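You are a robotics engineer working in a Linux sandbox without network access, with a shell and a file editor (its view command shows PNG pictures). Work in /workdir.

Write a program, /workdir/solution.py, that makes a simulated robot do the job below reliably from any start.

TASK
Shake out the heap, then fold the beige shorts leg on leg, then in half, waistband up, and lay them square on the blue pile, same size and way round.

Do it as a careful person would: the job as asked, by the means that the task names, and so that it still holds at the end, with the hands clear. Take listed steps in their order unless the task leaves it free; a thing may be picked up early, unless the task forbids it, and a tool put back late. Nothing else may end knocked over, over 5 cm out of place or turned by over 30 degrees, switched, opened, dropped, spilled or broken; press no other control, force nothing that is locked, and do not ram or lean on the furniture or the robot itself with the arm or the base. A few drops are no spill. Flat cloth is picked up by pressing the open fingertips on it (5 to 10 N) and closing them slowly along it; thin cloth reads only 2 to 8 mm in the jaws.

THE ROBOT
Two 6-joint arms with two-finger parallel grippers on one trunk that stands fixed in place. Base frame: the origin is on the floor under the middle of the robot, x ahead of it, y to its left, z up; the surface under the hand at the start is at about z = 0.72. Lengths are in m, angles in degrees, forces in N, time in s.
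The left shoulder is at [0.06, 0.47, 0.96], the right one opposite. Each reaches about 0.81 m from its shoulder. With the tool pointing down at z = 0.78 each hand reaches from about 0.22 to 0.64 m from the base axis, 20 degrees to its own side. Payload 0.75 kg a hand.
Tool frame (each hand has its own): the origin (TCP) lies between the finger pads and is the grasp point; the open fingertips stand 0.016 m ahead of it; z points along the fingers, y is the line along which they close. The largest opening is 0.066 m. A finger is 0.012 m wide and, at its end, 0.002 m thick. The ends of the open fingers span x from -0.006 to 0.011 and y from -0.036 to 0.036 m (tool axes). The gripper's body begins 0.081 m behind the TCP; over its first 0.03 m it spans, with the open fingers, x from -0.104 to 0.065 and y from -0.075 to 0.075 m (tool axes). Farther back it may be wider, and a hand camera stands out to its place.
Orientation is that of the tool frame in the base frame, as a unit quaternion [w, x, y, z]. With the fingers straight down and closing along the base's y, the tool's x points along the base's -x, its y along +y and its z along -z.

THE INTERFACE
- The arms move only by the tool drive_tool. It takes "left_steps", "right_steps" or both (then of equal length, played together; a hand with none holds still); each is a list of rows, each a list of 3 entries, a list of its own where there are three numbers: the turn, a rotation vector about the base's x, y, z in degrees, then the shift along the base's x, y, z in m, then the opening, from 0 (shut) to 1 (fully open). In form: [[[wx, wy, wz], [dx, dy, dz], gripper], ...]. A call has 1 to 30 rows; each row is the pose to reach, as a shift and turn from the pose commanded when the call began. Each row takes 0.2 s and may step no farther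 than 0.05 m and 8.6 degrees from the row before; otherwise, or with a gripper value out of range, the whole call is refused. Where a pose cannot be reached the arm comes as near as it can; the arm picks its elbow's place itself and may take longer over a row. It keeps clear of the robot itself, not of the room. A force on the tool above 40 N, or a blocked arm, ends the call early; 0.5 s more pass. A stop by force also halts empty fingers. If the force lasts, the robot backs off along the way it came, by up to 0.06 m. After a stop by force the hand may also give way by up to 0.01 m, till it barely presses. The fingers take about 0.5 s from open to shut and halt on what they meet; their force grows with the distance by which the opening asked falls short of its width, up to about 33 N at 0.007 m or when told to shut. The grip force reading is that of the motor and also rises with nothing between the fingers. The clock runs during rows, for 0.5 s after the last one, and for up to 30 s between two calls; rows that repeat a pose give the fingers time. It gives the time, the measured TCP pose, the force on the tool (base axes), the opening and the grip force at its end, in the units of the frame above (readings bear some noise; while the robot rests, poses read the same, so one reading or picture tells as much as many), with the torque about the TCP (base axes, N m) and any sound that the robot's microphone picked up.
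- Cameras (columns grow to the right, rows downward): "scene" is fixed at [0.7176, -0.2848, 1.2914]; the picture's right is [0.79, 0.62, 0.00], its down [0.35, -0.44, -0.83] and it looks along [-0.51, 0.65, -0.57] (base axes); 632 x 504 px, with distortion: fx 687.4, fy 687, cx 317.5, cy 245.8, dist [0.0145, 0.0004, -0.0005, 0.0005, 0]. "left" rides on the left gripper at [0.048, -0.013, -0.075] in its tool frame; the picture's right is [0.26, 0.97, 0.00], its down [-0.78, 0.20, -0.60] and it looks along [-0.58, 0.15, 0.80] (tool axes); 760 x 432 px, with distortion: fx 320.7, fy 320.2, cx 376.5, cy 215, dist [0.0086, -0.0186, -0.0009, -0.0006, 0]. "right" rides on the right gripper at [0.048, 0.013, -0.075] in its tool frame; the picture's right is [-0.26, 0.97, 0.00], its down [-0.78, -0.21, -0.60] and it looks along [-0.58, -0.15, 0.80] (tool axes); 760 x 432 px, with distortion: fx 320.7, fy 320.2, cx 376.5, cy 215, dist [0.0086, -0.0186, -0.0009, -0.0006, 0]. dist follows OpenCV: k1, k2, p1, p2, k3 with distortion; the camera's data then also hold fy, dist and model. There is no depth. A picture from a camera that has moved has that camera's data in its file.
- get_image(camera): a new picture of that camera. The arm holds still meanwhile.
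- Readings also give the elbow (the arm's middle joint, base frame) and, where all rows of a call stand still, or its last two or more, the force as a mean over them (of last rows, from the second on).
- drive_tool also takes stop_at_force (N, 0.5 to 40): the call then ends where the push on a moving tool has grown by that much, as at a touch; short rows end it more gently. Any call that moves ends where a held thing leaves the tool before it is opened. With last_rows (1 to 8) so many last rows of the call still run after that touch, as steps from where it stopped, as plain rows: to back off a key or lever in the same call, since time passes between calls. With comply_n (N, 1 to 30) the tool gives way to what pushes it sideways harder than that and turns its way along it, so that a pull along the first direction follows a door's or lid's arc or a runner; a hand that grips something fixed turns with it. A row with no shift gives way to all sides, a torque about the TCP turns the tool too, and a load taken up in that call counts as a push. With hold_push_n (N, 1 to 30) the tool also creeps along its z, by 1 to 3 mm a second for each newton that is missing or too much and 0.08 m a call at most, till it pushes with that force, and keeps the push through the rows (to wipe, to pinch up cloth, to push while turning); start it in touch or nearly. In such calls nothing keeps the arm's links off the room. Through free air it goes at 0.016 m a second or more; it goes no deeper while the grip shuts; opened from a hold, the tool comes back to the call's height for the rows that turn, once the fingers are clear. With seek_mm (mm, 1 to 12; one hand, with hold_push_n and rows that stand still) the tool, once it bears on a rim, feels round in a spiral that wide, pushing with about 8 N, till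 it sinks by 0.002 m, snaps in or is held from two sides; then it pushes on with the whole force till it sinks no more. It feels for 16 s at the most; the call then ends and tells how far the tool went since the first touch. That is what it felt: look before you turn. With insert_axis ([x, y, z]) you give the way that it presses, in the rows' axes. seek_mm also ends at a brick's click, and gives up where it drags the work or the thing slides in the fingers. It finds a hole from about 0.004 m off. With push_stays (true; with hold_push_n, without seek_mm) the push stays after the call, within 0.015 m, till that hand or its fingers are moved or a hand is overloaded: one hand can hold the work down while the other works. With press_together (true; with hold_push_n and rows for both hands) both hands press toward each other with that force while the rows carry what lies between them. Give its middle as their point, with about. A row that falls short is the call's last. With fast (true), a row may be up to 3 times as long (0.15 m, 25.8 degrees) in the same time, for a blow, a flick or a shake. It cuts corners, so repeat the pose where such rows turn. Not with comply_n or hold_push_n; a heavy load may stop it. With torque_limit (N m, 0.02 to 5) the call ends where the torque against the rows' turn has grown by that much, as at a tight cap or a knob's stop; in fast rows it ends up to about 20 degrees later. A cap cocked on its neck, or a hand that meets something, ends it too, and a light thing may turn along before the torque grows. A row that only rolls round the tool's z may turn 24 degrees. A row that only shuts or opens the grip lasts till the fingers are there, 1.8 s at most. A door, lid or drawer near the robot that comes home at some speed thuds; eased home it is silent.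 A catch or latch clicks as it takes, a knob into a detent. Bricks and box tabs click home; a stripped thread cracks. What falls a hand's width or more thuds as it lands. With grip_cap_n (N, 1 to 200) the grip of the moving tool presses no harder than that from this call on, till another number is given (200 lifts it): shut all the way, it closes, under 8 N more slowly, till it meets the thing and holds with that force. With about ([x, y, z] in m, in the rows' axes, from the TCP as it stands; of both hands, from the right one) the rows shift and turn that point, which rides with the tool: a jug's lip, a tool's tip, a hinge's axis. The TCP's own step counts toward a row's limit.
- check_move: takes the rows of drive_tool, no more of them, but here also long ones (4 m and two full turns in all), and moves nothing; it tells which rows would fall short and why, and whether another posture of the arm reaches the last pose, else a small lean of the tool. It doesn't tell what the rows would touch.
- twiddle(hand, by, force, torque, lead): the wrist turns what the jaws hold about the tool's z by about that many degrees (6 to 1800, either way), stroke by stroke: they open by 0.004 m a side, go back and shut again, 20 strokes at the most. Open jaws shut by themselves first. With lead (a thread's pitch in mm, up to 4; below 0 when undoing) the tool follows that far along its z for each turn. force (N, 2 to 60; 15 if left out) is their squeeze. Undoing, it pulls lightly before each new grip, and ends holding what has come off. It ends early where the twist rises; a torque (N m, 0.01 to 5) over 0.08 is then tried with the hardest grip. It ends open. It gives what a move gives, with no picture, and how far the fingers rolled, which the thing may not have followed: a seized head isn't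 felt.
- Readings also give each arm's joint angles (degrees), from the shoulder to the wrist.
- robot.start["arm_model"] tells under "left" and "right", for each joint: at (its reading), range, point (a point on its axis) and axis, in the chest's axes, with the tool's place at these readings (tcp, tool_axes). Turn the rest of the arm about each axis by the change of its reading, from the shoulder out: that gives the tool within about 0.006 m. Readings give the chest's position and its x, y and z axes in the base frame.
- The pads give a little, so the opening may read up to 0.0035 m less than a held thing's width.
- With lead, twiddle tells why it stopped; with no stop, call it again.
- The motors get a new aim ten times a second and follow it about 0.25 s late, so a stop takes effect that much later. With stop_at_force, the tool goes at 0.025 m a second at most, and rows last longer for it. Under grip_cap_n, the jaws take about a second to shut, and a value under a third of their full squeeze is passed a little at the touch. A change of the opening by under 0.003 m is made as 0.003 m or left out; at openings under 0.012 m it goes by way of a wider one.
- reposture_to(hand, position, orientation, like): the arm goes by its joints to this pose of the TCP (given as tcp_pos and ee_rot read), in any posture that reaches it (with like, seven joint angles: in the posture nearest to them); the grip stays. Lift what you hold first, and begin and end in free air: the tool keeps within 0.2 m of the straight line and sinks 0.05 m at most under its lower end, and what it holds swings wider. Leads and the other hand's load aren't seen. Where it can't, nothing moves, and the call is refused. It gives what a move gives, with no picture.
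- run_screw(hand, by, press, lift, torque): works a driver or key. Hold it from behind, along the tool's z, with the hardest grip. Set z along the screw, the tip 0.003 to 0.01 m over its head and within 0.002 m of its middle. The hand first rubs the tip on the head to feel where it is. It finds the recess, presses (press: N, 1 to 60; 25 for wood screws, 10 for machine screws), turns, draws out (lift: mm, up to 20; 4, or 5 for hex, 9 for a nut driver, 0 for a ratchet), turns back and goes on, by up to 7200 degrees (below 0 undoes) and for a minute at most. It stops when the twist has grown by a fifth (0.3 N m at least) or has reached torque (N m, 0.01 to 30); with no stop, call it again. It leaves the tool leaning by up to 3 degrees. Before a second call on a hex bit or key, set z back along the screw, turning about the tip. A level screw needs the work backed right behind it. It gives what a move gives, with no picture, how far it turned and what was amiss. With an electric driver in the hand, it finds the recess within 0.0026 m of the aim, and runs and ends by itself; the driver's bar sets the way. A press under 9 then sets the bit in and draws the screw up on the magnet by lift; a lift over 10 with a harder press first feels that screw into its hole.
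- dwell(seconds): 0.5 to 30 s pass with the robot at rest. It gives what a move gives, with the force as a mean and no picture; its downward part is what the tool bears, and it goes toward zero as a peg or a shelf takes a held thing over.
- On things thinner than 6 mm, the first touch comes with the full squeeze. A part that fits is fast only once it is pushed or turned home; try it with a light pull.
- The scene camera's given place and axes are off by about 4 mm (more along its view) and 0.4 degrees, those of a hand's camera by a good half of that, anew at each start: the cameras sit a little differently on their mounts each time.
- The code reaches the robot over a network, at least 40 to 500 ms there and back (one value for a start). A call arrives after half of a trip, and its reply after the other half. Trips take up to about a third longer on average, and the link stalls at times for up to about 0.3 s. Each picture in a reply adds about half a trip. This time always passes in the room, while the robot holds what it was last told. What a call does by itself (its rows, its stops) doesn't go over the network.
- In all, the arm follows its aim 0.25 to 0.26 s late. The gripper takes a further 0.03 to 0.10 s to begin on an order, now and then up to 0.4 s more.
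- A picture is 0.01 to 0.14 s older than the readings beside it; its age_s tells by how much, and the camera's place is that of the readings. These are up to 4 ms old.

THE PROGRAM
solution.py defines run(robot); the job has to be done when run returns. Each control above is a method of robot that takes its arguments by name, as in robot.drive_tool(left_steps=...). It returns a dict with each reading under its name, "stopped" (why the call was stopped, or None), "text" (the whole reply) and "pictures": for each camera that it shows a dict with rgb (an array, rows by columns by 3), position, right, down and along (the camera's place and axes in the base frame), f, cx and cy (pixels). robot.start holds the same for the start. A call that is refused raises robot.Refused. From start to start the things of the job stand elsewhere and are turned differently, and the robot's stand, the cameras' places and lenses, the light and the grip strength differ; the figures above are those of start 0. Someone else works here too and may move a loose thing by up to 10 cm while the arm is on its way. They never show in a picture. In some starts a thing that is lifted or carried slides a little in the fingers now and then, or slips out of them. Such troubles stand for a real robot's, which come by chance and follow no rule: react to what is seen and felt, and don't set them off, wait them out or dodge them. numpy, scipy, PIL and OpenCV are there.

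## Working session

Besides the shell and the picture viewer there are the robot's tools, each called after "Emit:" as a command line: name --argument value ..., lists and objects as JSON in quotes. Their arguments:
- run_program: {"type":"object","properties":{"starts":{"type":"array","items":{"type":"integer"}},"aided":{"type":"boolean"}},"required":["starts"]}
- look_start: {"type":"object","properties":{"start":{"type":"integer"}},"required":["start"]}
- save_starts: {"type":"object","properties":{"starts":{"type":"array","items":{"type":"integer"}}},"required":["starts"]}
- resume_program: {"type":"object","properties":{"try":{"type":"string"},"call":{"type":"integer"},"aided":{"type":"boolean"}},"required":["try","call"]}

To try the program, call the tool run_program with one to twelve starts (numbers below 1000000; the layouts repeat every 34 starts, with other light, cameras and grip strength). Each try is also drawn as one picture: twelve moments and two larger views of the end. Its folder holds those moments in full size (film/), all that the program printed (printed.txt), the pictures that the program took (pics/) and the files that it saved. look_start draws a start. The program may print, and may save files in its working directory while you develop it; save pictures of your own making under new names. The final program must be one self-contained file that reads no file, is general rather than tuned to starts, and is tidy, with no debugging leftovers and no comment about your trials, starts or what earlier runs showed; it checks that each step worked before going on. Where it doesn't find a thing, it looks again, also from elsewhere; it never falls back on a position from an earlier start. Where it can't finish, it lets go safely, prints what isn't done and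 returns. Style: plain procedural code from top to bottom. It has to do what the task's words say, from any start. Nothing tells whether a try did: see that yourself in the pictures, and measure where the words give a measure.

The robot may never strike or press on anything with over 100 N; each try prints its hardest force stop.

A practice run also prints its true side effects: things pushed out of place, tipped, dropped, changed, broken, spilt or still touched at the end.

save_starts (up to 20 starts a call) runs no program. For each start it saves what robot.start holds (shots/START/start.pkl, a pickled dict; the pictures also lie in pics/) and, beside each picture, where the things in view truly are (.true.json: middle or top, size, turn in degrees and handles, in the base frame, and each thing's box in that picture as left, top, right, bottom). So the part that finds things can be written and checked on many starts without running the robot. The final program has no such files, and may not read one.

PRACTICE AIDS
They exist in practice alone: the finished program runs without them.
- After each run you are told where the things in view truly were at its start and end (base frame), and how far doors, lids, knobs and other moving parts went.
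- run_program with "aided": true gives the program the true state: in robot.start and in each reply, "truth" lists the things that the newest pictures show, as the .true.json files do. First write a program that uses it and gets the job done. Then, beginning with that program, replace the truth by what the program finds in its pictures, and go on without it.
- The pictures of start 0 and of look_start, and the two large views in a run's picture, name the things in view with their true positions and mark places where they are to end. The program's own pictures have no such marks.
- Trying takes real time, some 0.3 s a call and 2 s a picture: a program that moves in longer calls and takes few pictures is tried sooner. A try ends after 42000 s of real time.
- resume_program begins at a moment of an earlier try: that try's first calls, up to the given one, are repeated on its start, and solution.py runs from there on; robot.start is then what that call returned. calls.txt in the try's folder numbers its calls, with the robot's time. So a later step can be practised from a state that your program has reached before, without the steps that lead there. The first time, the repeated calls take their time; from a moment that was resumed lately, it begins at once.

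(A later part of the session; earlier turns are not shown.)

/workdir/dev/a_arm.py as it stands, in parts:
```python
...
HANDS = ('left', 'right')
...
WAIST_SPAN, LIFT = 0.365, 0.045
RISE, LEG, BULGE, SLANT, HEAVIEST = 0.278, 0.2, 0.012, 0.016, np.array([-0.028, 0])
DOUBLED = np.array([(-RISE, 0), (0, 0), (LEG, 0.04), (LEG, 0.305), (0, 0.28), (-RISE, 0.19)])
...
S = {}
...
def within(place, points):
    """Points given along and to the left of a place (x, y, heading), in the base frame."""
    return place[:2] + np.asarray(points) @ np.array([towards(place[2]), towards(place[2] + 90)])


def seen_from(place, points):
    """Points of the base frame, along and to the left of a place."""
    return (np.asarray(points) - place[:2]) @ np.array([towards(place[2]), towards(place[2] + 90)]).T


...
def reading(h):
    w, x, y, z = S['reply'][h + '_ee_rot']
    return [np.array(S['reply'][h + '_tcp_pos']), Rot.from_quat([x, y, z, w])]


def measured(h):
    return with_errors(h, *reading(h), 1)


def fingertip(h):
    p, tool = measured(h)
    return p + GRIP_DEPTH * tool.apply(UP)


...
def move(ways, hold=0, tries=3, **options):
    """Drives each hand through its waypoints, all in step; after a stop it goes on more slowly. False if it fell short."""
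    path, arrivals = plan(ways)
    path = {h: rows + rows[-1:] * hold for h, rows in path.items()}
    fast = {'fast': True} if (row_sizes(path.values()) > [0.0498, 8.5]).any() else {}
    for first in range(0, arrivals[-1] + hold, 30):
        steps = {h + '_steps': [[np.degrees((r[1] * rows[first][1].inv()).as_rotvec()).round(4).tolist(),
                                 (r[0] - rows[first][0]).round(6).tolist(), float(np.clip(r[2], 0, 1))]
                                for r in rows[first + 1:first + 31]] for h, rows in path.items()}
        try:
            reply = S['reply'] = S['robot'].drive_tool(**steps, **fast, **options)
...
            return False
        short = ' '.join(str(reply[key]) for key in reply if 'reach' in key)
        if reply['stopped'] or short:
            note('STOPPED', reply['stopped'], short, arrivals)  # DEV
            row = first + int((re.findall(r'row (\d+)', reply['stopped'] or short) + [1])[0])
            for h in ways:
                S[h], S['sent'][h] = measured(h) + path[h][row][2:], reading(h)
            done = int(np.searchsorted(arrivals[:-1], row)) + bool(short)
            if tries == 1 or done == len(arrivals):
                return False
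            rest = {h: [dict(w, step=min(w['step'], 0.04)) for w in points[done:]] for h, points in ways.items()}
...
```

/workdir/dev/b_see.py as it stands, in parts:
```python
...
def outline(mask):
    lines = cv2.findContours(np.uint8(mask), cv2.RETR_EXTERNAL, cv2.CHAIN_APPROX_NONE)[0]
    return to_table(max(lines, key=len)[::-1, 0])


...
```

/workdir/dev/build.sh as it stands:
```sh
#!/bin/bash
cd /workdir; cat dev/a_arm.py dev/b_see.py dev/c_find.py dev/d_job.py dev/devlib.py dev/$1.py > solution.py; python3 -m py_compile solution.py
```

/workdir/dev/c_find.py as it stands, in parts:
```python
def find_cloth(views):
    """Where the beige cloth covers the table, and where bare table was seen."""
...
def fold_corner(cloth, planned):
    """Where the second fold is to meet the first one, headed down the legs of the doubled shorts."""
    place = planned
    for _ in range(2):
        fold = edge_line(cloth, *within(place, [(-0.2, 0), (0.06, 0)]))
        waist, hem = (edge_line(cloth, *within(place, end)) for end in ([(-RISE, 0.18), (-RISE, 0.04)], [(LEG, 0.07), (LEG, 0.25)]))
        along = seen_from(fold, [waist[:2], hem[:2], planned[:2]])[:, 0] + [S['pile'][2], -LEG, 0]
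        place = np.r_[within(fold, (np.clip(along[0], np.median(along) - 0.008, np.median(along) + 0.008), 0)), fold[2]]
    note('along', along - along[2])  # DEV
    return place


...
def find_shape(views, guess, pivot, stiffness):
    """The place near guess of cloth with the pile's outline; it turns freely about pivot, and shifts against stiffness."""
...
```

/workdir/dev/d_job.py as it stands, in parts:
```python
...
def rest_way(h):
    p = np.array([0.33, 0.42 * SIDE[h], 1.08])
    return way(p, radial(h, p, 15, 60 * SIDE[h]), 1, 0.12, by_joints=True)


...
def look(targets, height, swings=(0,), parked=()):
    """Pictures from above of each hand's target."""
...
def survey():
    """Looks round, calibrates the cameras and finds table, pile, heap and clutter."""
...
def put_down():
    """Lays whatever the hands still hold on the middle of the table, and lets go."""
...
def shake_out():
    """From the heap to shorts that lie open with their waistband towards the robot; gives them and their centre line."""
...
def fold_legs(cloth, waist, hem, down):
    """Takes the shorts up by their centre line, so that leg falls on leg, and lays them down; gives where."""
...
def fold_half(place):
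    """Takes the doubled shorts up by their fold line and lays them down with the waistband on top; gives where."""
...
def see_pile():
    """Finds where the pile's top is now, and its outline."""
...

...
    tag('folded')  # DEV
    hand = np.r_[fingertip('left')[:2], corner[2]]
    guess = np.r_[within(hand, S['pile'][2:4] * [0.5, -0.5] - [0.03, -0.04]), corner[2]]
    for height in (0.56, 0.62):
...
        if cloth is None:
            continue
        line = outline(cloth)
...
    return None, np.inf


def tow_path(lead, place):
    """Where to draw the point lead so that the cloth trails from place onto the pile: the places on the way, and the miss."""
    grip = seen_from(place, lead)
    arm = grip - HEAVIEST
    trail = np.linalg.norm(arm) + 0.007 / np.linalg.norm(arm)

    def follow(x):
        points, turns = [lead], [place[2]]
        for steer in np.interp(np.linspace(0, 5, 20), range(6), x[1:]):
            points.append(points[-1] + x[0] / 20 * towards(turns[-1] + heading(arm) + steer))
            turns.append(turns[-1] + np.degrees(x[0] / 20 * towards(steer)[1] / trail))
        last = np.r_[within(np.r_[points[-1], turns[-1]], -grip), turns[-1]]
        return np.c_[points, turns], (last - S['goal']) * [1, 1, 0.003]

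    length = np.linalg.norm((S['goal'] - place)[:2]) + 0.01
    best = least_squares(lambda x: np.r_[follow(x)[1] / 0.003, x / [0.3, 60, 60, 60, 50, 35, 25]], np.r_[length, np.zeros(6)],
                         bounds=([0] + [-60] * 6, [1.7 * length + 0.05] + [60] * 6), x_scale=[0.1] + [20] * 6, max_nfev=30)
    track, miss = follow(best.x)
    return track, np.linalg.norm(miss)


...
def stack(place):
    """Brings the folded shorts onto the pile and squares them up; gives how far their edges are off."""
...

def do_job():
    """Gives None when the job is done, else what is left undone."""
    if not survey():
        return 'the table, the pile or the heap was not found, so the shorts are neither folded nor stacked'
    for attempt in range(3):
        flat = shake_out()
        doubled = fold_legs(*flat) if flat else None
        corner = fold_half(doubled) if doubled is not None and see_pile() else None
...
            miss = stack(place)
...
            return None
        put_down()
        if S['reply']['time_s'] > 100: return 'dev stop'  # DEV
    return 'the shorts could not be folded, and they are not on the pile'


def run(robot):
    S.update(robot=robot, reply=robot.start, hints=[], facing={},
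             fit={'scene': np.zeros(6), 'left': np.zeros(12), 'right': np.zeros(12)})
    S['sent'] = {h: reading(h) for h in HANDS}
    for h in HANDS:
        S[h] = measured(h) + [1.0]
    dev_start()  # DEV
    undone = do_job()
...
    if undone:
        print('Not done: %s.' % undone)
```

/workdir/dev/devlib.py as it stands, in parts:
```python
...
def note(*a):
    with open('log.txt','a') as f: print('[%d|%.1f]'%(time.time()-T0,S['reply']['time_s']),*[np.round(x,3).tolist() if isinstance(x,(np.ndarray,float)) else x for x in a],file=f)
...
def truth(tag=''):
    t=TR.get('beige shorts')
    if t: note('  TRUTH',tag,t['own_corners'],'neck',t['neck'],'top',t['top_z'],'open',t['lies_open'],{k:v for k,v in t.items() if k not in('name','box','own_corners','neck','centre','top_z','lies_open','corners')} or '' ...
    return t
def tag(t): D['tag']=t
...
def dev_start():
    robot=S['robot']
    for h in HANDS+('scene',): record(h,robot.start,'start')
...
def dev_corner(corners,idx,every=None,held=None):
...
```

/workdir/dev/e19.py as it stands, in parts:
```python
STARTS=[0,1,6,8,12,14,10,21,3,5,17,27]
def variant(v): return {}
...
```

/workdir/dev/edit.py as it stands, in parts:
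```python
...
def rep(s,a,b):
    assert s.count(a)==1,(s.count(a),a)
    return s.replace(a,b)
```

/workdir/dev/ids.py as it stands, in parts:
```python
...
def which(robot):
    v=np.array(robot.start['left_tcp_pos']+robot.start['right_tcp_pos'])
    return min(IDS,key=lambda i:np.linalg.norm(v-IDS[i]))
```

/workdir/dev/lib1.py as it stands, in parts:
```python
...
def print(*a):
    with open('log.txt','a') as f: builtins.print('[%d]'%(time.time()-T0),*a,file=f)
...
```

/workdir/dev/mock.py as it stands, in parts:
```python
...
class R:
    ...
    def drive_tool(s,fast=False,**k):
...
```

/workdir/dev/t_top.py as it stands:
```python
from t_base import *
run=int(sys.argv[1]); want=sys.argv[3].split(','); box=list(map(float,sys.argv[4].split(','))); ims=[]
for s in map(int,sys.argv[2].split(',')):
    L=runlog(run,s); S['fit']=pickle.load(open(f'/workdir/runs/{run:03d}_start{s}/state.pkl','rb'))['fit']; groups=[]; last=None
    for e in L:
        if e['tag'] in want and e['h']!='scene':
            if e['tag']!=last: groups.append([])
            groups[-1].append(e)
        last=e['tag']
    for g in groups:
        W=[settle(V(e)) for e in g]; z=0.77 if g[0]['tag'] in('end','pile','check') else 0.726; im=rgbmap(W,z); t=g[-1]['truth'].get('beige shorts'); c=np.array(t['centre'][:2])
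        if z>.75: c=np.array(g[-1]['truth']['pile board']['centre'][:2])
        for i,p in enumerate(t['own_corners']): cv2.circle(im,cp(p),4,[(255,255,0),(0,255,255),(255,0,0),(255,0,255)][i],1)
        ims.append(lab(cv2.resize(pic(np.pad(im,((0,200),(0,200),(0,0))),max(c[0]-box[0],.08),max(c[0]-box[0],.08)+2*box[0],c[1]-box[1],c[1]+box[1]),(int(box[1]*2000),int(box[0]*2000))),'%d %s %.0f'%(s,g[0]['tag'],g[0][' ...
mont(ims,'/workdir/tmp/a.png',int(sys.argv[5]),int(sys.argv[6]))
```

View /workdir/tmp/a.png

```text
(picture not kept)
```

```bash
cd /workdir; python3 - <<'E'
import sys; sys.path.insert(0,'dev')
from edit import *
s=open('dev/d_job.py').read()
i=s.index('def do_job():')
s=s[:i]+'''def do_job():
    """Gives None when the job is done, else what is left undone."""
    if not survey():
        return 'the table, the pile or the heap was not found, so the shorts are neither folded nor stacked'
    for attempt in range(3):
        flat = shake_out()
        doubled = fold_legs(*flat) if flat else None
        corner = fold_half(doubled) if doubled is not None and see_pile() else None
        place, misfit = (None, np.inf) if corner is None else see_folded(corner)
        if misfit < 0.06:
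            miss = stack(place)
            if max(miss, misfit) > 0.025:
                return 'the folded shorts are %.1f cm off in size and lie %.1f cm off the pile' % (100 * misfit, 100 * miss)
            return None
        put_down()
        if S['reply']['time_s'] > 100: return 'dev stop'  # DEV
    return 'the shorts could not be folded, and they are not on the pile'


def run(robot):
    S.update(robot=robot, reply=robot.start, hints=[], facing={},
             fit={'scene': np.zeros(6), 'left': np.zeros(12), 'right': np.zeros(12)})
    S['sent'] = {h: reading(h) for h in HANDS}
    for h in HANDS:
        S[h] = measured(h) + [1.0]
    dev_start()  # DEV
    undone = do_job()
    move({h: [rest_way(h)] for h in HANDS})
    if undone:
        print('Not done: %s.' % undone)
'''
s=rep(s,'''def tow_path(lead, place):''','''def see_folded(corner):
    """Where the folded shorts lie, whose corner the left hand holds, and how far they are off the pile's size."""
    tag('folded')  # DEV
    hand = np.r_[fingertip('left')[:2], corner[2]]
    guess = np.r_[within(hand, S['pile'][2:4] * [0.5, -0.5] - [0.03, -0.04]), corner[2]]
    for height in (0.56, 0.62):
        views = look({'right': S['middle'] + [0.02, 0.03]}, height)
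        cloth, place = find_cloth(views)[0], find_shape(views, guess, hand[:2], 1)
        if cloth is None:
            continue
        line = outline(cloth)
        line = seen_from(place, line[np.linalg.norm(line - hand[:2], axis=1) > 0.13])
        if len(line):
            note('folded', place, 'grip', seen_from(place, hand[:2]), 'size', np.ptp(line, axis=0)); truth('folded')  # DEV
            return place, np.abs(np.ptp(line, axis=0) - BULGE - S['pile'][2:4]).max()
    return None, np.inf


def tow_path(lead, place):''')
open('dev/d_job.py','w').write(s)
s=open('dev/a_arm.py').read()
s=rep(s,"RISE, LEG, BEND, SLANT, HEAVIEST = 0.278, 0.2, 0.004, 0.016,","RISE, LEG, BULGE, SLANT, HEAVIEST = 0.278, 0.2, 0.012, 0.016,")
s=rep(s,"""        reply = S['reply'] = S['robot'].drive_tool(**steps, **fast, **options)
""","""        try:
            reply = S['reply'] = S['robot'].drive_tool(**steps, **fast, **options)
        except S['robot'].Refused:
            import traceback; note('REFUSED', traceback.format_exc()[-200:])  # DEV
            for h, rows in path.items():
                S[h], S['sent'][h] = measured(h) + rows[first][2:], rows[first]
            return False
""")
open('dev/a_arm.py','w').write(s)
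s=open('dev/c_find.py').read()
s=rep(s,"[S['pile'][2] + BEND, BEND - LEG, 0]","[S['pile'][2], -LEG, 0]")
open('dev/c_find.py','w').write(s)
s=open('dev/devlib.py').read()
s=rep(s,"    n=which(robot); D['v']=v=STARTS.index(n) if n in STARTS else 0; D['n']=n; globals().update(variant(v)); note('start',n,variant(v))","    D['v']=v=int(abs(robot.start['left_tcp_pos'][0])*1e4); globals().update(variant(v)); note('start',v,variant(v))")
open('dev/devlib.py','w').write(s)
E
sed -i 's# dev/ids.py##' dev/build.sh; dev/build.sh e19; timeout 500 python3 dev/mock.py 1 | tail -5; cat dev/brief.py | head -30
```

```text
[3|132.9] place [0.59, 0.165, 100.0]
[4|166.8] place [0.445, 0.34, -30.0]
   compute 2.1 heap
Not done: the folded shorts are 2.2 cm off in size and lie 2.5 cm off the pile.
1 time 224 end
import re,sys
run=sys.argv[1]
for s in sys.argv[2].split(','):
    out=[]
    for l in open(f'/workdir/runs/{run}_start{s}/log.txt'):
        m=re.match(r'\[\d+\|([\d.]+)\] +(\w+) ?(.*)',l); t,k,r=float(m[1]),m[2],m[3]; n=re.findall(r'-?\d+\.?\d*',r)
        if k=='start': out.append(re.sub(r"[' {}]",'',r.split(' ',1)[1]))
        if k=='TRUTH' and r.startswith('fan'): out.append(r.split()[0])
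        if k=='VISION': out.append('WRONG')
        if k=='flat': out.append('F%d %s/%s'%(t,n[4],n[5]))
        if k=='inseams': out.append('I hem%s,%s rest%s gap%s'%(n[0],n[1],n[2],n[7]))
        if k=='span': out.append('span%s/%s'%(n[0],n[1]))
        if k=='no': out.append('NOTOOL')
        if k=='doubled': out.append('D%d'%t); break
    print(s,' '.join(out).replace('0.','.'))
```

Emit:
run_program --starts '[36,41,43,45,47,54,56,63,67,40,51,39]' --aided true

```text
start 36: the program ran to its end; ended at 163 s after 99 calls; force stops 0; side effects: none; picture: runs/023_start36/film.png
truly, at the start (base frame, m): beige shorts middle [0.461, -0.06, 0.753], its own corners (two of the hem, then the upper outer ends) [[0.507, -0.071, 0.721], [0.498, 0.059, 0.721], [0.393, 0.058, 0.726], [0.368, -0.091, 0.722]], the middle of its top edge [0.441, 0.015, 0.721], 18% lying open; folded blue shorts middle [0.447, 0.386, 0.752], turned -108.0 degrees; folded blue shorts middle [0.454, 0.391, 0.736], turned -111.0 degrees; pile board middle [0.453, 0.39, 0.724], turned -109.0 degrees
truly, at the end (base frame, m): beige shorts middle [0.421, -0.018, 0.732], its own corners (two of the hem, then the upper outer ends) [[0.368, 0.243, 0.733], [0.411, 0.206, 0.722], [0.319, -0.219, 0.724], [0.321, -0.214, 0.764]], the middle of its top edge [0.476, -0.286, 0.749], 45% lying open; folded blue shorts middle [0.447, 0.387, 0.752], turned -108.0 degrees; folded blue shorts middle [0.454, 0.391, 0.736], turned -111.0 degrees; pile board middle [0.453, 0.39, 0.724], turned -109.0 degrees; work basket middle [0.628, -0.384, 0.765], turned -24.0 degrees
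Not done: dev stop.

start 41: the program ran to its end; ended at 112 s after 61 calls; force stops 3, the hardest at 46 N; side effects: none; picture: runs/023_start41/film.png
truly, at the start (base frame, m): beige shorts middle [0.449, 0.181, 0.753], its own corners (two of the hem, then the upper outer ends) [[0.403, 0.191, 0.721], [0.412, 0.061, 0.721], [0.517, 0.063, 0.726], [0.542, 0.211, 0.722]], the middle of its top edge [0.469, 0.105, 0.721], 18% lying open; folded blue shorts middle [0.384, 0.602, 0.752], turned -78.0 degrees; pile board middle [0.387, 0.608, 0.724], turned -79.0 degrees; folded blue shorts middle [0.388, 0.609, 0.736], turned -80.0 degrees; work basket middle [0.63, -0.234, 0.765], turned -3.0 degrees
truly, at the end (base frame, m): beige shorts middle [0.477, 0.158, 0.729], its own corners (two of the hem, then the upper outer ends) [[0.677, 0.394, 0.738], [0.733, -0.071, 0.734], [0.3, -0.034, 0.75], [0.315, 0.31, 0.74]], the middle of its top edge [0.321, 0.13, 0.764], 70% lying open; folded blue shorts middle [0.384, 0.602, 0.752], turned -78.0 degrees; folded blue shorts middle [0.388, 0.609, 0.736], turned -80.0 degrees; pile board middle [0.387, 0.608, 0.724], turned -79.0 degrees
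Not done: dev stop.

start 43: the program ran to its end; ended at 225 s after 136 calls; force stops 0; side effects: none; picture: runs/023_start43/film.png
truly, at the start (base frame, m): beige shorts middle [0.449, -0.019, 0.753], its own corners (two of the hem, then the upper outer ends) [[0.403, -0.009, 0.721], [0.412, -0.139, 0.721], [0.517, -0.137, 0.726], [0.542, 0.011, 0.722]], the middle of its top edge [0.469, -0.095, 0.721], 18% lying open; work basket middle [0.59, -0.376, 0.765], turned 15.0 degrees
truly, at the end (base frame, m): beige shorts middle [0.423, 0.419, 0.77], its own corners (two of the hem, then the upper outer ends) [[0.493, 0.274, 0.762], [0.512, 0.281, 0.785], [0.608, 0.417, 0.784], [0.563, 0.412, 0.787]], the middle of its top edge [0.559, 0.57, 0.768], 31% lying open; folded blue shorts middle [0.459, 0.417, 0.752], turned -79.0 degrees; folded blue shorts middle [0.464, 0.424, 0.736], turned -82.0 degrees; pile board middle [0.463, 0.422, 0.724], turned -80.0 degrees; work basket middle [0.59, -0.376, 0.765], turned 15.0 degrees
Not done: the folded shorts are 3.5 cm off in size and lie 2.6 cm off the pile.

start 45: the program ran to its end; ended at 224 s after 124 calls; force stops 0; side effects: none; picture: runs/023_start45/film.png
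truly, at the start (base frame, m): beige shorts middle [0.449, 0.131, 0.753], its own corners (two of the hem, then the upper outer ends) [[0.403, 0.141, 0.721], [0.412, 0.011, 0.721], [0.517, 0.013, 0.726], [0.542, 0.161, 0.722]], the middle of its top edge [0.469, 0.055, 0.721], 18% lying open; folded blue shorts middle [0.388, 0.517, 0.752], turned -90.0 degrees; folded blue shorts middle [0.394, 0.523, 0.736], turned -93.0 degrees; pile board middle [0.392, 0.523, 0.724], turned -91.0 degrees; work basket middle [0.661, -0.244, 0.765], turned 7.0 degrees
truly, at the end (base frame, m): beige shorts middle [0.362, 0.521, 0.769], its own corners (two of the hem, then the upper outer ends) [[0.396, 0.345, 0.744], [0.386, 0.381, 0.771], [0.547, 0.526, 0.755], [0.514, 0.447, 0.777]], the middle of its top edge [0.518, 0.63, 0.795], 34% lying open; folded blue shorts middle [0.388, 0.518, 0.752], turned -90.0 degrees; folded blue shorts middle [0.393, 0.524, 0.736], turned -93.0 degrees; pile board middle [0.392, 0.523, 0.724], turned -91.0 degrees
Not done: the folded shorts are 2.9 cm off in size and lie 1.9 cm off the pile.

start 47: the program ran to its end; ended at 203 s after 126 calls; force stops 1, the hardest at 40 N; side effects: none; picture: runs/023_start47/film.png
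truly, at the start (base frame, m): beige shorts middle [0.511, 0.09, 0.753], its own corners (two of the hem, then the upper outer ends) [[0.557, 0.079, 0.721], [0.548, 0.209, 0.721], [0.443, 0.208, 0.726], [0.418, 0.059, 0.722]], the middle of its top edge [0.491, 0.165, 0.721], 18% lying open; work basket middle [0.63, -0.217, 0.765], turned -4.0 degrees; folded blue shorts middle [0.493, 0.538, 0.752], turned -90.0 degrees; pile board middle [0.496, 0.543, 0.724], turned -91.0 degrees
truly, at the end (base frame, m): beige shorts middle [0.476, 0.541, 0.768], its own corners (two of the hem, then the upper outer ends) [[0.493, 0.379, 0.77], [0.506, 0.41, 0.77], [0.666, 0.529, 0.739], [0.629, 0.452, 0.782]], the middle of its top edge [0.645, 0.63, 0.799], 35% lying open; folded blue shorts middle [0.493, 0.538, 0.752], turned -89.0 degrees; folded blue shorts middle [0.498, 0.544, 0.736], turned -92.0 degrees; pile board middle [0.496, 0.543, 0.724], turned -91.0 degrees
Not done: the folded shorts are 2.8 cm off in size and lie 1.8 cm off the pile.

start 54: the program ran to its end; ended at 251 s after 124 calls; force stops 3, the hardest at 49 N; side effects: none; picture: runs/023_start54/film.png
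truly, at the start (base frame, m): beige shorts middle [0.449, 0.181, 0.753], its own corners (two of the hem, then the upper outer ends) [[0.403, 0.191, 0.721], [0.412, 0.062, 0.721], [0.517, 0.063, 0.726], [0.542, 0.211, 0.722]], the middle of its top edge [0.469, 0.105, 0.721], 18% lying open; folded blue shorts middle [0.432, 0.578, 0.752], turned -85.0 degrees; folded blue shorts middle [0.438, 0.585, 0.736], turned -88.0 degrees; pile board middle [0.436, 0.584, 0.724], turned -86.0 degrees
truly, at the end (base frame, m): beige shorts middle [0.428, 0.202, 0.749], its own corners (two of the hem, then the upper outer ends) [[0.401, 0.272, 0.722], [0.491, 0.202, 0.724], [0.53, 0.102, 0.721], [0.479, 0.155, 0.723]], the middle of its top edge [0.389, 0.073, 0.721], 18% lying open; folded blue shorts middle [0.432, 0.578, 0.752], turned -85.0 degrees; folded blue shorts middle [0.438, 0.585, 0.736], turned -88.0 degrees; pile board middle [0.436, 0.584, 0.724], turned -86.0 degrees
Not done: dev stop.

start 56: the program ran to its end; ended at 200 s after 116 calls; force stops 0; side effects: none; picture: runs/023_start56/film.png
truly, at the start (base frame, m): beige shorts middle [0.461, -0.06, 0.753], its own corners (two of the hem, then the upper outer ends) [[0.507, -0.071, 0.721], [0.498, 0.059, 0.721], [0.393, 0.058, 0.726], [0.368, -0.091, 0.722]], the middle of its top edge [0.441, 0.015, 0.721], 18% lying open; work basket middle [0.595, -0.395, 0.765], turned -7.0 degrees; folded blue shorts middle [0.437, 0.405, 0.752], turned -76.0 degrees
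truly, at the end (base frame, m): beige shorts middle [0.471, 0.026, 0.755], its own corners (two of the hem, then the upper outer ends) [[0.468, -0.053, 0.722], [0.472, 0.136, 0.722], [0.409, 0.033, 0.722], [0.363, 0.087, 0.741]], the middle of its top edge [0.399, 0.035, 0.721], 17% lying open; folded blue shorts middle [0.437, 0.405, 0.752], turned -76.0 degrees; folded blue shorts middle [0.441, 0.412, 0.736], turned -79.0 degrees; pile board middle [0.44, 0.411, 0.724], turned -77.0 degrees; work basket middle [0.595, -0.395, 0.765], turned -7.0 degrees
Not done: dev stop.

start 63: the program ran to its end; ended at 172 s after 100 calls; force stops 0; side effects: none; picture: runs/023_start63/film.png
truly, at the start (base frame, m): beige shorts middle [0.449, 0.181, 0.753], its own corners (two of the hem, then the upper outer ends) [[0.403, 0.191, 0.721], [0.412, 0.061, 0.721], [0.517, 0.063, 0.726], [0.542, 0.211, 0.722]], the middle of its top edge [0.469, 0.105, 0.721], 18% lying open; folded blue shorts middle [0.457, 0.618, 0.752], turned -70.0 degrees; folded blue shorts middle [0.46, 0.626, 0.736], turned -73.0 degrees; pile board middle [0.459, 0.625, 0.724], turned -71.0 degrees; work basket middle [0.556, -0.197, 0.765], turned 5.0 degrees
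truly, at the end (base frame, m): beige shorts middle [0.463, 0.107, 0.733], its own corners (two of the hem, then the upper outer ends) [[0.29, 0.333, 0.724], [0.303, 0.265, 0.722], [0.587, -0.016, 0.723], [0.388, -0.045, 0.78]], the middle of its top edge [0.528, 0.061, 0.753], 45% lying open; folded blue shorts middle [0.457, 0.618, 0.752], turned -70.0 degrees; folded blue shorts middle [0.46, 0.626, 0.736], turned -73.0 degrees; pile board middle [0.459, 0.625, 0.724], turned -71.0 degrees
Not done: dev stop.

start 67: the program ran to its end; ended at 216 s after 136 calls; force stops 0; side effects: none; picture: runs/023_start67/film.png
truly, at the start (base frame, m): beige shorts middle [0.449, 0.181, 0.753], its own corners (two of the hem, then the upper outer ends) [[0.403, 0.191, 0.721], [0.412, 0.062, 0.721], [0.517, 0.063, 0.726], [0.542, 0.211, 0.722]], the middle of its top edge [0.469, 0.105, 0.721], 18% lying open; folded blue shorts middle [0.429, 0.571, 0.752], turned -82.0 degrees; folded blue shorts middle [0.434, 0.578, 0.736], turned -85.0 degrees; pile board middle [0.432, 0.577, 0.724], turned -83.0 degrees; work basket middle [0.642, -0.185, 0.765], turned -13.0 degrees
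truly, at the end (base frame, m): beige shorts middle [0.399, 0.585, 0.77], its own corners (two of the hem, then the upper outer ends) [[0.472, 0.44, 0.763], [0.47, 0.444, 0.779], [0.592, 0.604, 0.763], [0.559, 0.551, 0.782]], the middle of its top edge [0.533, 0.726, 0.801], 32% lying open; folded blue shorts middle [0.429, 0.572, 0.752], turned -82.0 degrees; pile board middle [0.432, 0.577, 0.724], turned -83.0 degrees
Not done: the folded shorts are 3.1 cm off in size and lie 1.8 cm off the pile.

start 40: the program ran to its end; ended at 158 s after 97 calls; force stops 0; side effects: none; picture: runs/023_start40/film.png
truly, at the start (base frame, m): beige shorts middle [0.411, 0.189, 0.753], its own corners (two of the hem, then the upper outer ends) [[0.457, 0.179, 0.721], [0.448, 0.309, 0.721], [0.343, 0.307, 0.726], [0.318, 0.159, 0.722]], the middle of its top edge [0.391, 0.265, 0.721], 18% lying open; folded blue shorts middle [0.401, 0.631, 0.752], turned -74.0 degrees; work basket middle [0.573, -0.131, 0.765], turned -9.0 degrees; folded blue shorts middle [0.404, 0.638, 0.736], turned -76.0 degrees; pile board middle [0.403, 0.637, 0.724], turned -75.0 degrees
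truly, at the end (base frame, m): beige shorts middle [0.475, 0.157, 0.73], its own corners (two of the hem, then the upper outer ends) [[0.276, 0.347, 0.736], [0.274, 0.33, 0.734], [0.53, 0.085, 0.747], [0.517, 0.094, 0.729]], the middle of its top edge [0.65, -0.005, 0.772], 41% lying open; folded blue shorts middle [0.401, 0.631, 0.752], turned -74.0 degrees; folded blue shorts middle [0.404, 0.638, 0.736], turned -76.0 degrees; pile board middle [0.403, 0.637, 0.724], turned -75.0 degrees
Not done: dev stop.

start 51: the program ran to its end; ended at 289 s after 139 calls; force stops 0; side effects: none; picture: runs/023_start51/film.png
truly, at the start (base frame, m): beige shorts middle [0.461, -0.06, 0.753], its own corners (two of the hem, then the upper outer ends) [[0.507, -0.071, 0.721], [0.498, 0.059, 0.721], [0.393, 0.058, 0.726], [0.368, -0.091, 0.722]], the middle of its top edge [0.441, 0.015, 0.721], 18% lying open
truly, at the end (base frame, m): beige shorts middle [0.36, 0.398, 0.771], its own corners (two of the hem, then the upper outer ends) [[0.378, 0.234, 0.764], [0.43, 0.268, 0.765], [0.495, 0.32, 0.76], [0.483, 0.292, 0.785]], the middle of its top edge [0.54, 0.468, 0.775], 32% lying open; folded blue shorts middle [0.375, 0.401, 0.752], turned -98.0 degrees; folded blue shorts middle [0.393, 0.395, 0.736], turned -103.0 degrees; pile board middle [0.391, 0.394, 0.724], turned -102.0 degrees

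start 39: the program ran to its end; ended at 285 s after 140 calls; force stops 1, the hardest at 40 N; side effects: none; picture: runs/023_start39/film.png
truly, at the start (base frame, m): beige shorts middle [0.449, -0.019, 0.753], its own corners (two of the hem, then the upper outer ends) [[0.403, -0.009, 0.721], [0.412, -0.139, 0.721], [0.517, -0.137, 0.726], [0.542, 0.011, 0.722]], the middle of its top edge [0.469, -0.095, 0.721], 18% lying open; folded blue shorts middle [0.441, 0.371, 0.752], turned -110.0 degrees; pile board middle [0.447, 0.375, 0.724], turned -111.0 degrees; folded blue shorts middle [0.449, 0.375, 0.736], turned -112.0 degrees; work basket middle [0.616, -0.398, 0.765], turned -3.0 degrees
truly, at the end (base frame, m): beige shorts middle [0.416, 0.367, 0.773], its own corners (two of the hem, then the upper outer ends) [[0.452, 0.289, 0.762], [0.317, 0.259, 0.745], [0.589, 0.262, 0.737], [0.547, 0.317, 0.8]], the middle of its top edge [0.63, 0.432, 0.758], 36% lying open; folded blue shorts middle [0.441, 0.372, 0.752], turned -110.0 degrees; folded blue shorts middle [0.448, 0.375, 0.736], turned -112.0 degrees; pile board middle [0.447, 0.375, 0.724], turned -111.0 degrees; work basket middle [0.616, -0.398, 0.765], turned -3.0 degrees
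Not done: the folded shorts are 5.4 cm off in size and lie 1.5 cm off the pile.
```

```bash
cd /workdir; for f in a_arm c_find d_job; do cp dev/$f.py dev/${f}_023.py; done; A=36,41,43,45,47,54,56,63,67,40,51,39; python3 dev/brief.py 023 $A | cut -c1-260; python3 dev/widths.py 023 $A | cut -c1-260; grep -E "STOPPED|REFUSED|NO LOOK" runs/023_*/log.txt | sed 's/runs.023_start//; s/.log.txt//; s/(the readings are from.*//; s/; the commanded.*//' | cut -c1-170
```

```text
36  fan3 F77 .329/.931 F104 .374/.962 I hem.71,.069 rest.12 gap.014 NOTOOL I hem.68,.048 rest.18 gap.008 NOTOOL I hem.643,.024 rest.22 gap.006 NOTOOL I hem.599,.032 rest.26 gap.028 span.434/.412 D159
41  fan3 F80 .364/.882 F107 .353/.889
43  fan3 fan16 F80 .354/.913 F108 .374/.959 I hem.696,.037 rest.12 gap.008 NOTOOL I hem.659,.03 rest.18 gap.006 NOTOOL I hem.624,.022 rest.22 gap.01 NOTOOL I hem.583,.011 rest.26 gap.004 span.416/.385 D166
45  fan3 F80 .353/.934 F110 .376/.903 I hem.684,.135 rest.12 gap.014 span.406/.385 D161
47  fan3 F71 .371/.906 F79 .368/.9 I hem.673,.171 rest.12 gap.02 span.412/.387 D131
54  fan3 F83 .358/.834 F117 .341/.853 F147 .352/.854 I hem.621,.208 rest.12 gap.01 span.361/.346 D206
56  fan3 F71 .345/.852 WRONG fan3 WRONG F162 .418/.805 I hem.724,.123 rest.12 gap.04 I hem.646,.135 rest.18 gap.056 I hem.558,.104 rest.22 gap.042
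63  fan3 fan16 F83 .397/.88 F112 .418/.882 I hem.616,.162 rest.12 gap.01 span.426/.397 D163
67  fan3 F69 .375/.969 F95 .378/.976 I hem.68,.21 rest.12 gap.006 span.415/.398 D142
40  fan3 F75 .357/.967 F102 .376/.955 I hem.689,.191 rest.12 gap.006 span.407/.391 D150
51  fan3 F92 .341/.93 F127 .377/.957 I hem.701,.043 rest.12 gap.006 NOTOOL I hem.67,.041 rest.18 gap.006 NOTOOL I hem.637,.032 rest.22 gap.006 NOTOOL I hem.599,.023 rest.26 gap.006 span.422/.41 D199
39  fan3 F114 .347/.958 F147 .37/.959 I hem.701,.075 rest.12 gap.006 NOTOOL I hem.666,.073 rest.18 gap.018 span.416/.405 D211
36 l3.0 r2.2 FLIN FLAT CENT l4.6 r3.9 FLIN FLAT CENT r6.6 INSE INSE INSE INSE l6.7 (6.1) (3.0) DOUB
41 l5.1 r3.3 FLIN FLAT CENT !F !F !F l1.1 r3.7 FLAT CENT
43 l3.1 r4.4 FLIN FLAT CENT l6.8 r3.6 FLIN FLAT CENT r7.3 INSE INSE INSE INSE l4.4 (4.7) (5.5) DOUB l6.0 r6.5 (5.7) (6.2) FOLD
45 l4.8 r3.2 FLIN FLAT CENT l6.4 r2.0 FLIN FLAT CENT r5.2 INSE l3.6 (3.6) (5.2) DOUB l6.0 r4.8 (6.0) (4.4) FOLD
47 l2.7 !F r2.0 FLIN FLAT CENT FLAT CENT r5.1 INSE l3.5 (3.5) (5.1) DOUB l5.9 r7.0 (5.5) (6.6) FOLD l2.3
54 l4.7 r3.8 FLIN FLAT CENT !F !F !F l1.9 r4.2 FLIN FLAT CENT l3.6 r3.8 FLIN FLAT CENT r6.8 INSE l4.8 (4.7) (6.5) DOUB l5.0 r4.4
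56 l3.1 r2.1 FLIN FLAT CENT l3.4 r3.1 l4.7 r2.1 FLIN FLAT CENT r4.2 INSE INSE INSE
63 l5.0 r2.2 FLIN FLAT CENT l5.4 r2.2 FLIN FLAT CENT r5.2 INSE l4.0 (4.0) (3.6) DOUB DOUB DOUB
67 l3.1 r1.9 FLIN FLAT CENT l2.0 r3.1 FLIN FLAT CENT r5.3 INSE l4.1 (4.1) (5.3) DOUB l7.7 r7.7 (7.5) (7.5) FOLD l9.7
40 l2.9 r3.0 FLIN FLAT CENT l6.1 r4.2 FLIN FLAT CENT r5.3 INSE l4.5 (4.5) (5.3) DOUB DOUB DOUB
51 l3.0 r2.7 FLIN FLAT CENT l5.0 r4.3 FLIN FLAT CENT r6.5 INSE INSE INSE INSE l4.5 (4.0) (5.3) DOUB l5.3 r4.0 r5.7 (5.0) (5.5) FOLD
39 l0.0 l4.8 !F r1.9 FLIN FLAT CENT l4.8 r4.2 FLIN FLAT CENT r7.3 INSE INSE l3.8 (3.7) (6.0) DOUB l5.0 r7.0 (4.9) (6.4) FOLD
39:[1490|87.1] STOPPED stopped in row 5 (right hand): the force on the tool passed its limit at 40 N 
39:[3668|227.0] STOPPED stopped in row 5 (left hand): the held thing left the tool
40:[217|27.6] STOPPED stopped in row 5 (left hand): the held thing left the tool
41:[1511|88.8] STOPPED stopped in row 6 (left hand): the force on the tool passed its limit at 46 N 
41:[1582|92.2] STOPPED stopped in row 2 (left hand): the force on the tool passed its limit at 40 N 
41:[1627|94.1] STOPPED stopped in row 7 (left hand): the force on the tool passed its limit at 40 N 
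47:[769|48.6] STOPPED stopped in row 5 (right hand): the force on the tool passed its limit at 40 N 
54:[986|60.7] STOPPED stopped in row 3 (right hand): the held thing left the tool
54:[1454|78.2] STOPPED None row 7 (row 7: the arm would meet the robot's body; short by 0.021 m and 0.0 degrees) [3, 6, 8, 10]
54:[1562|93.0] STOPPED stopped in row 6 (left hand): the force on the tool passed its limit at 49 N 
54:[1632|96.3] STOPPED stopped in row 1 (left hand): the force on the tool passed its limit at 44 N 
54:[1681|98.3] STOPPED stopped in row 7 (left hand): the force on the tool passed its limit at 40 N 
56:[1575|89.3] STOPPED stopped in row 7 (left hand): the held thing left the tool
56:[2563|139.5] STOPPED stopped in row 4 (right hand): the held thing left the tool
56:[2932|156.5] STOPPED None row 7 (row 7: the arm would meet the robot's body; short by 0.017 m and 0.0 degrees) [3, 6, 8, 10]
56:[3108|172.1] STOPPED stopped in row 5 (right hand): the held thing left the tool
63:[1046|61.4] STOPPED stopped in row 2 (right hand): the held thing left the tool
```

```bash
cd /workdir/dev; python3 t_top.py 23 36,43,45,47,63,67,40,51,39 doubled 0.24,0.3 4 470 2>&1 | tail -3
```

```text
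(no output)
```

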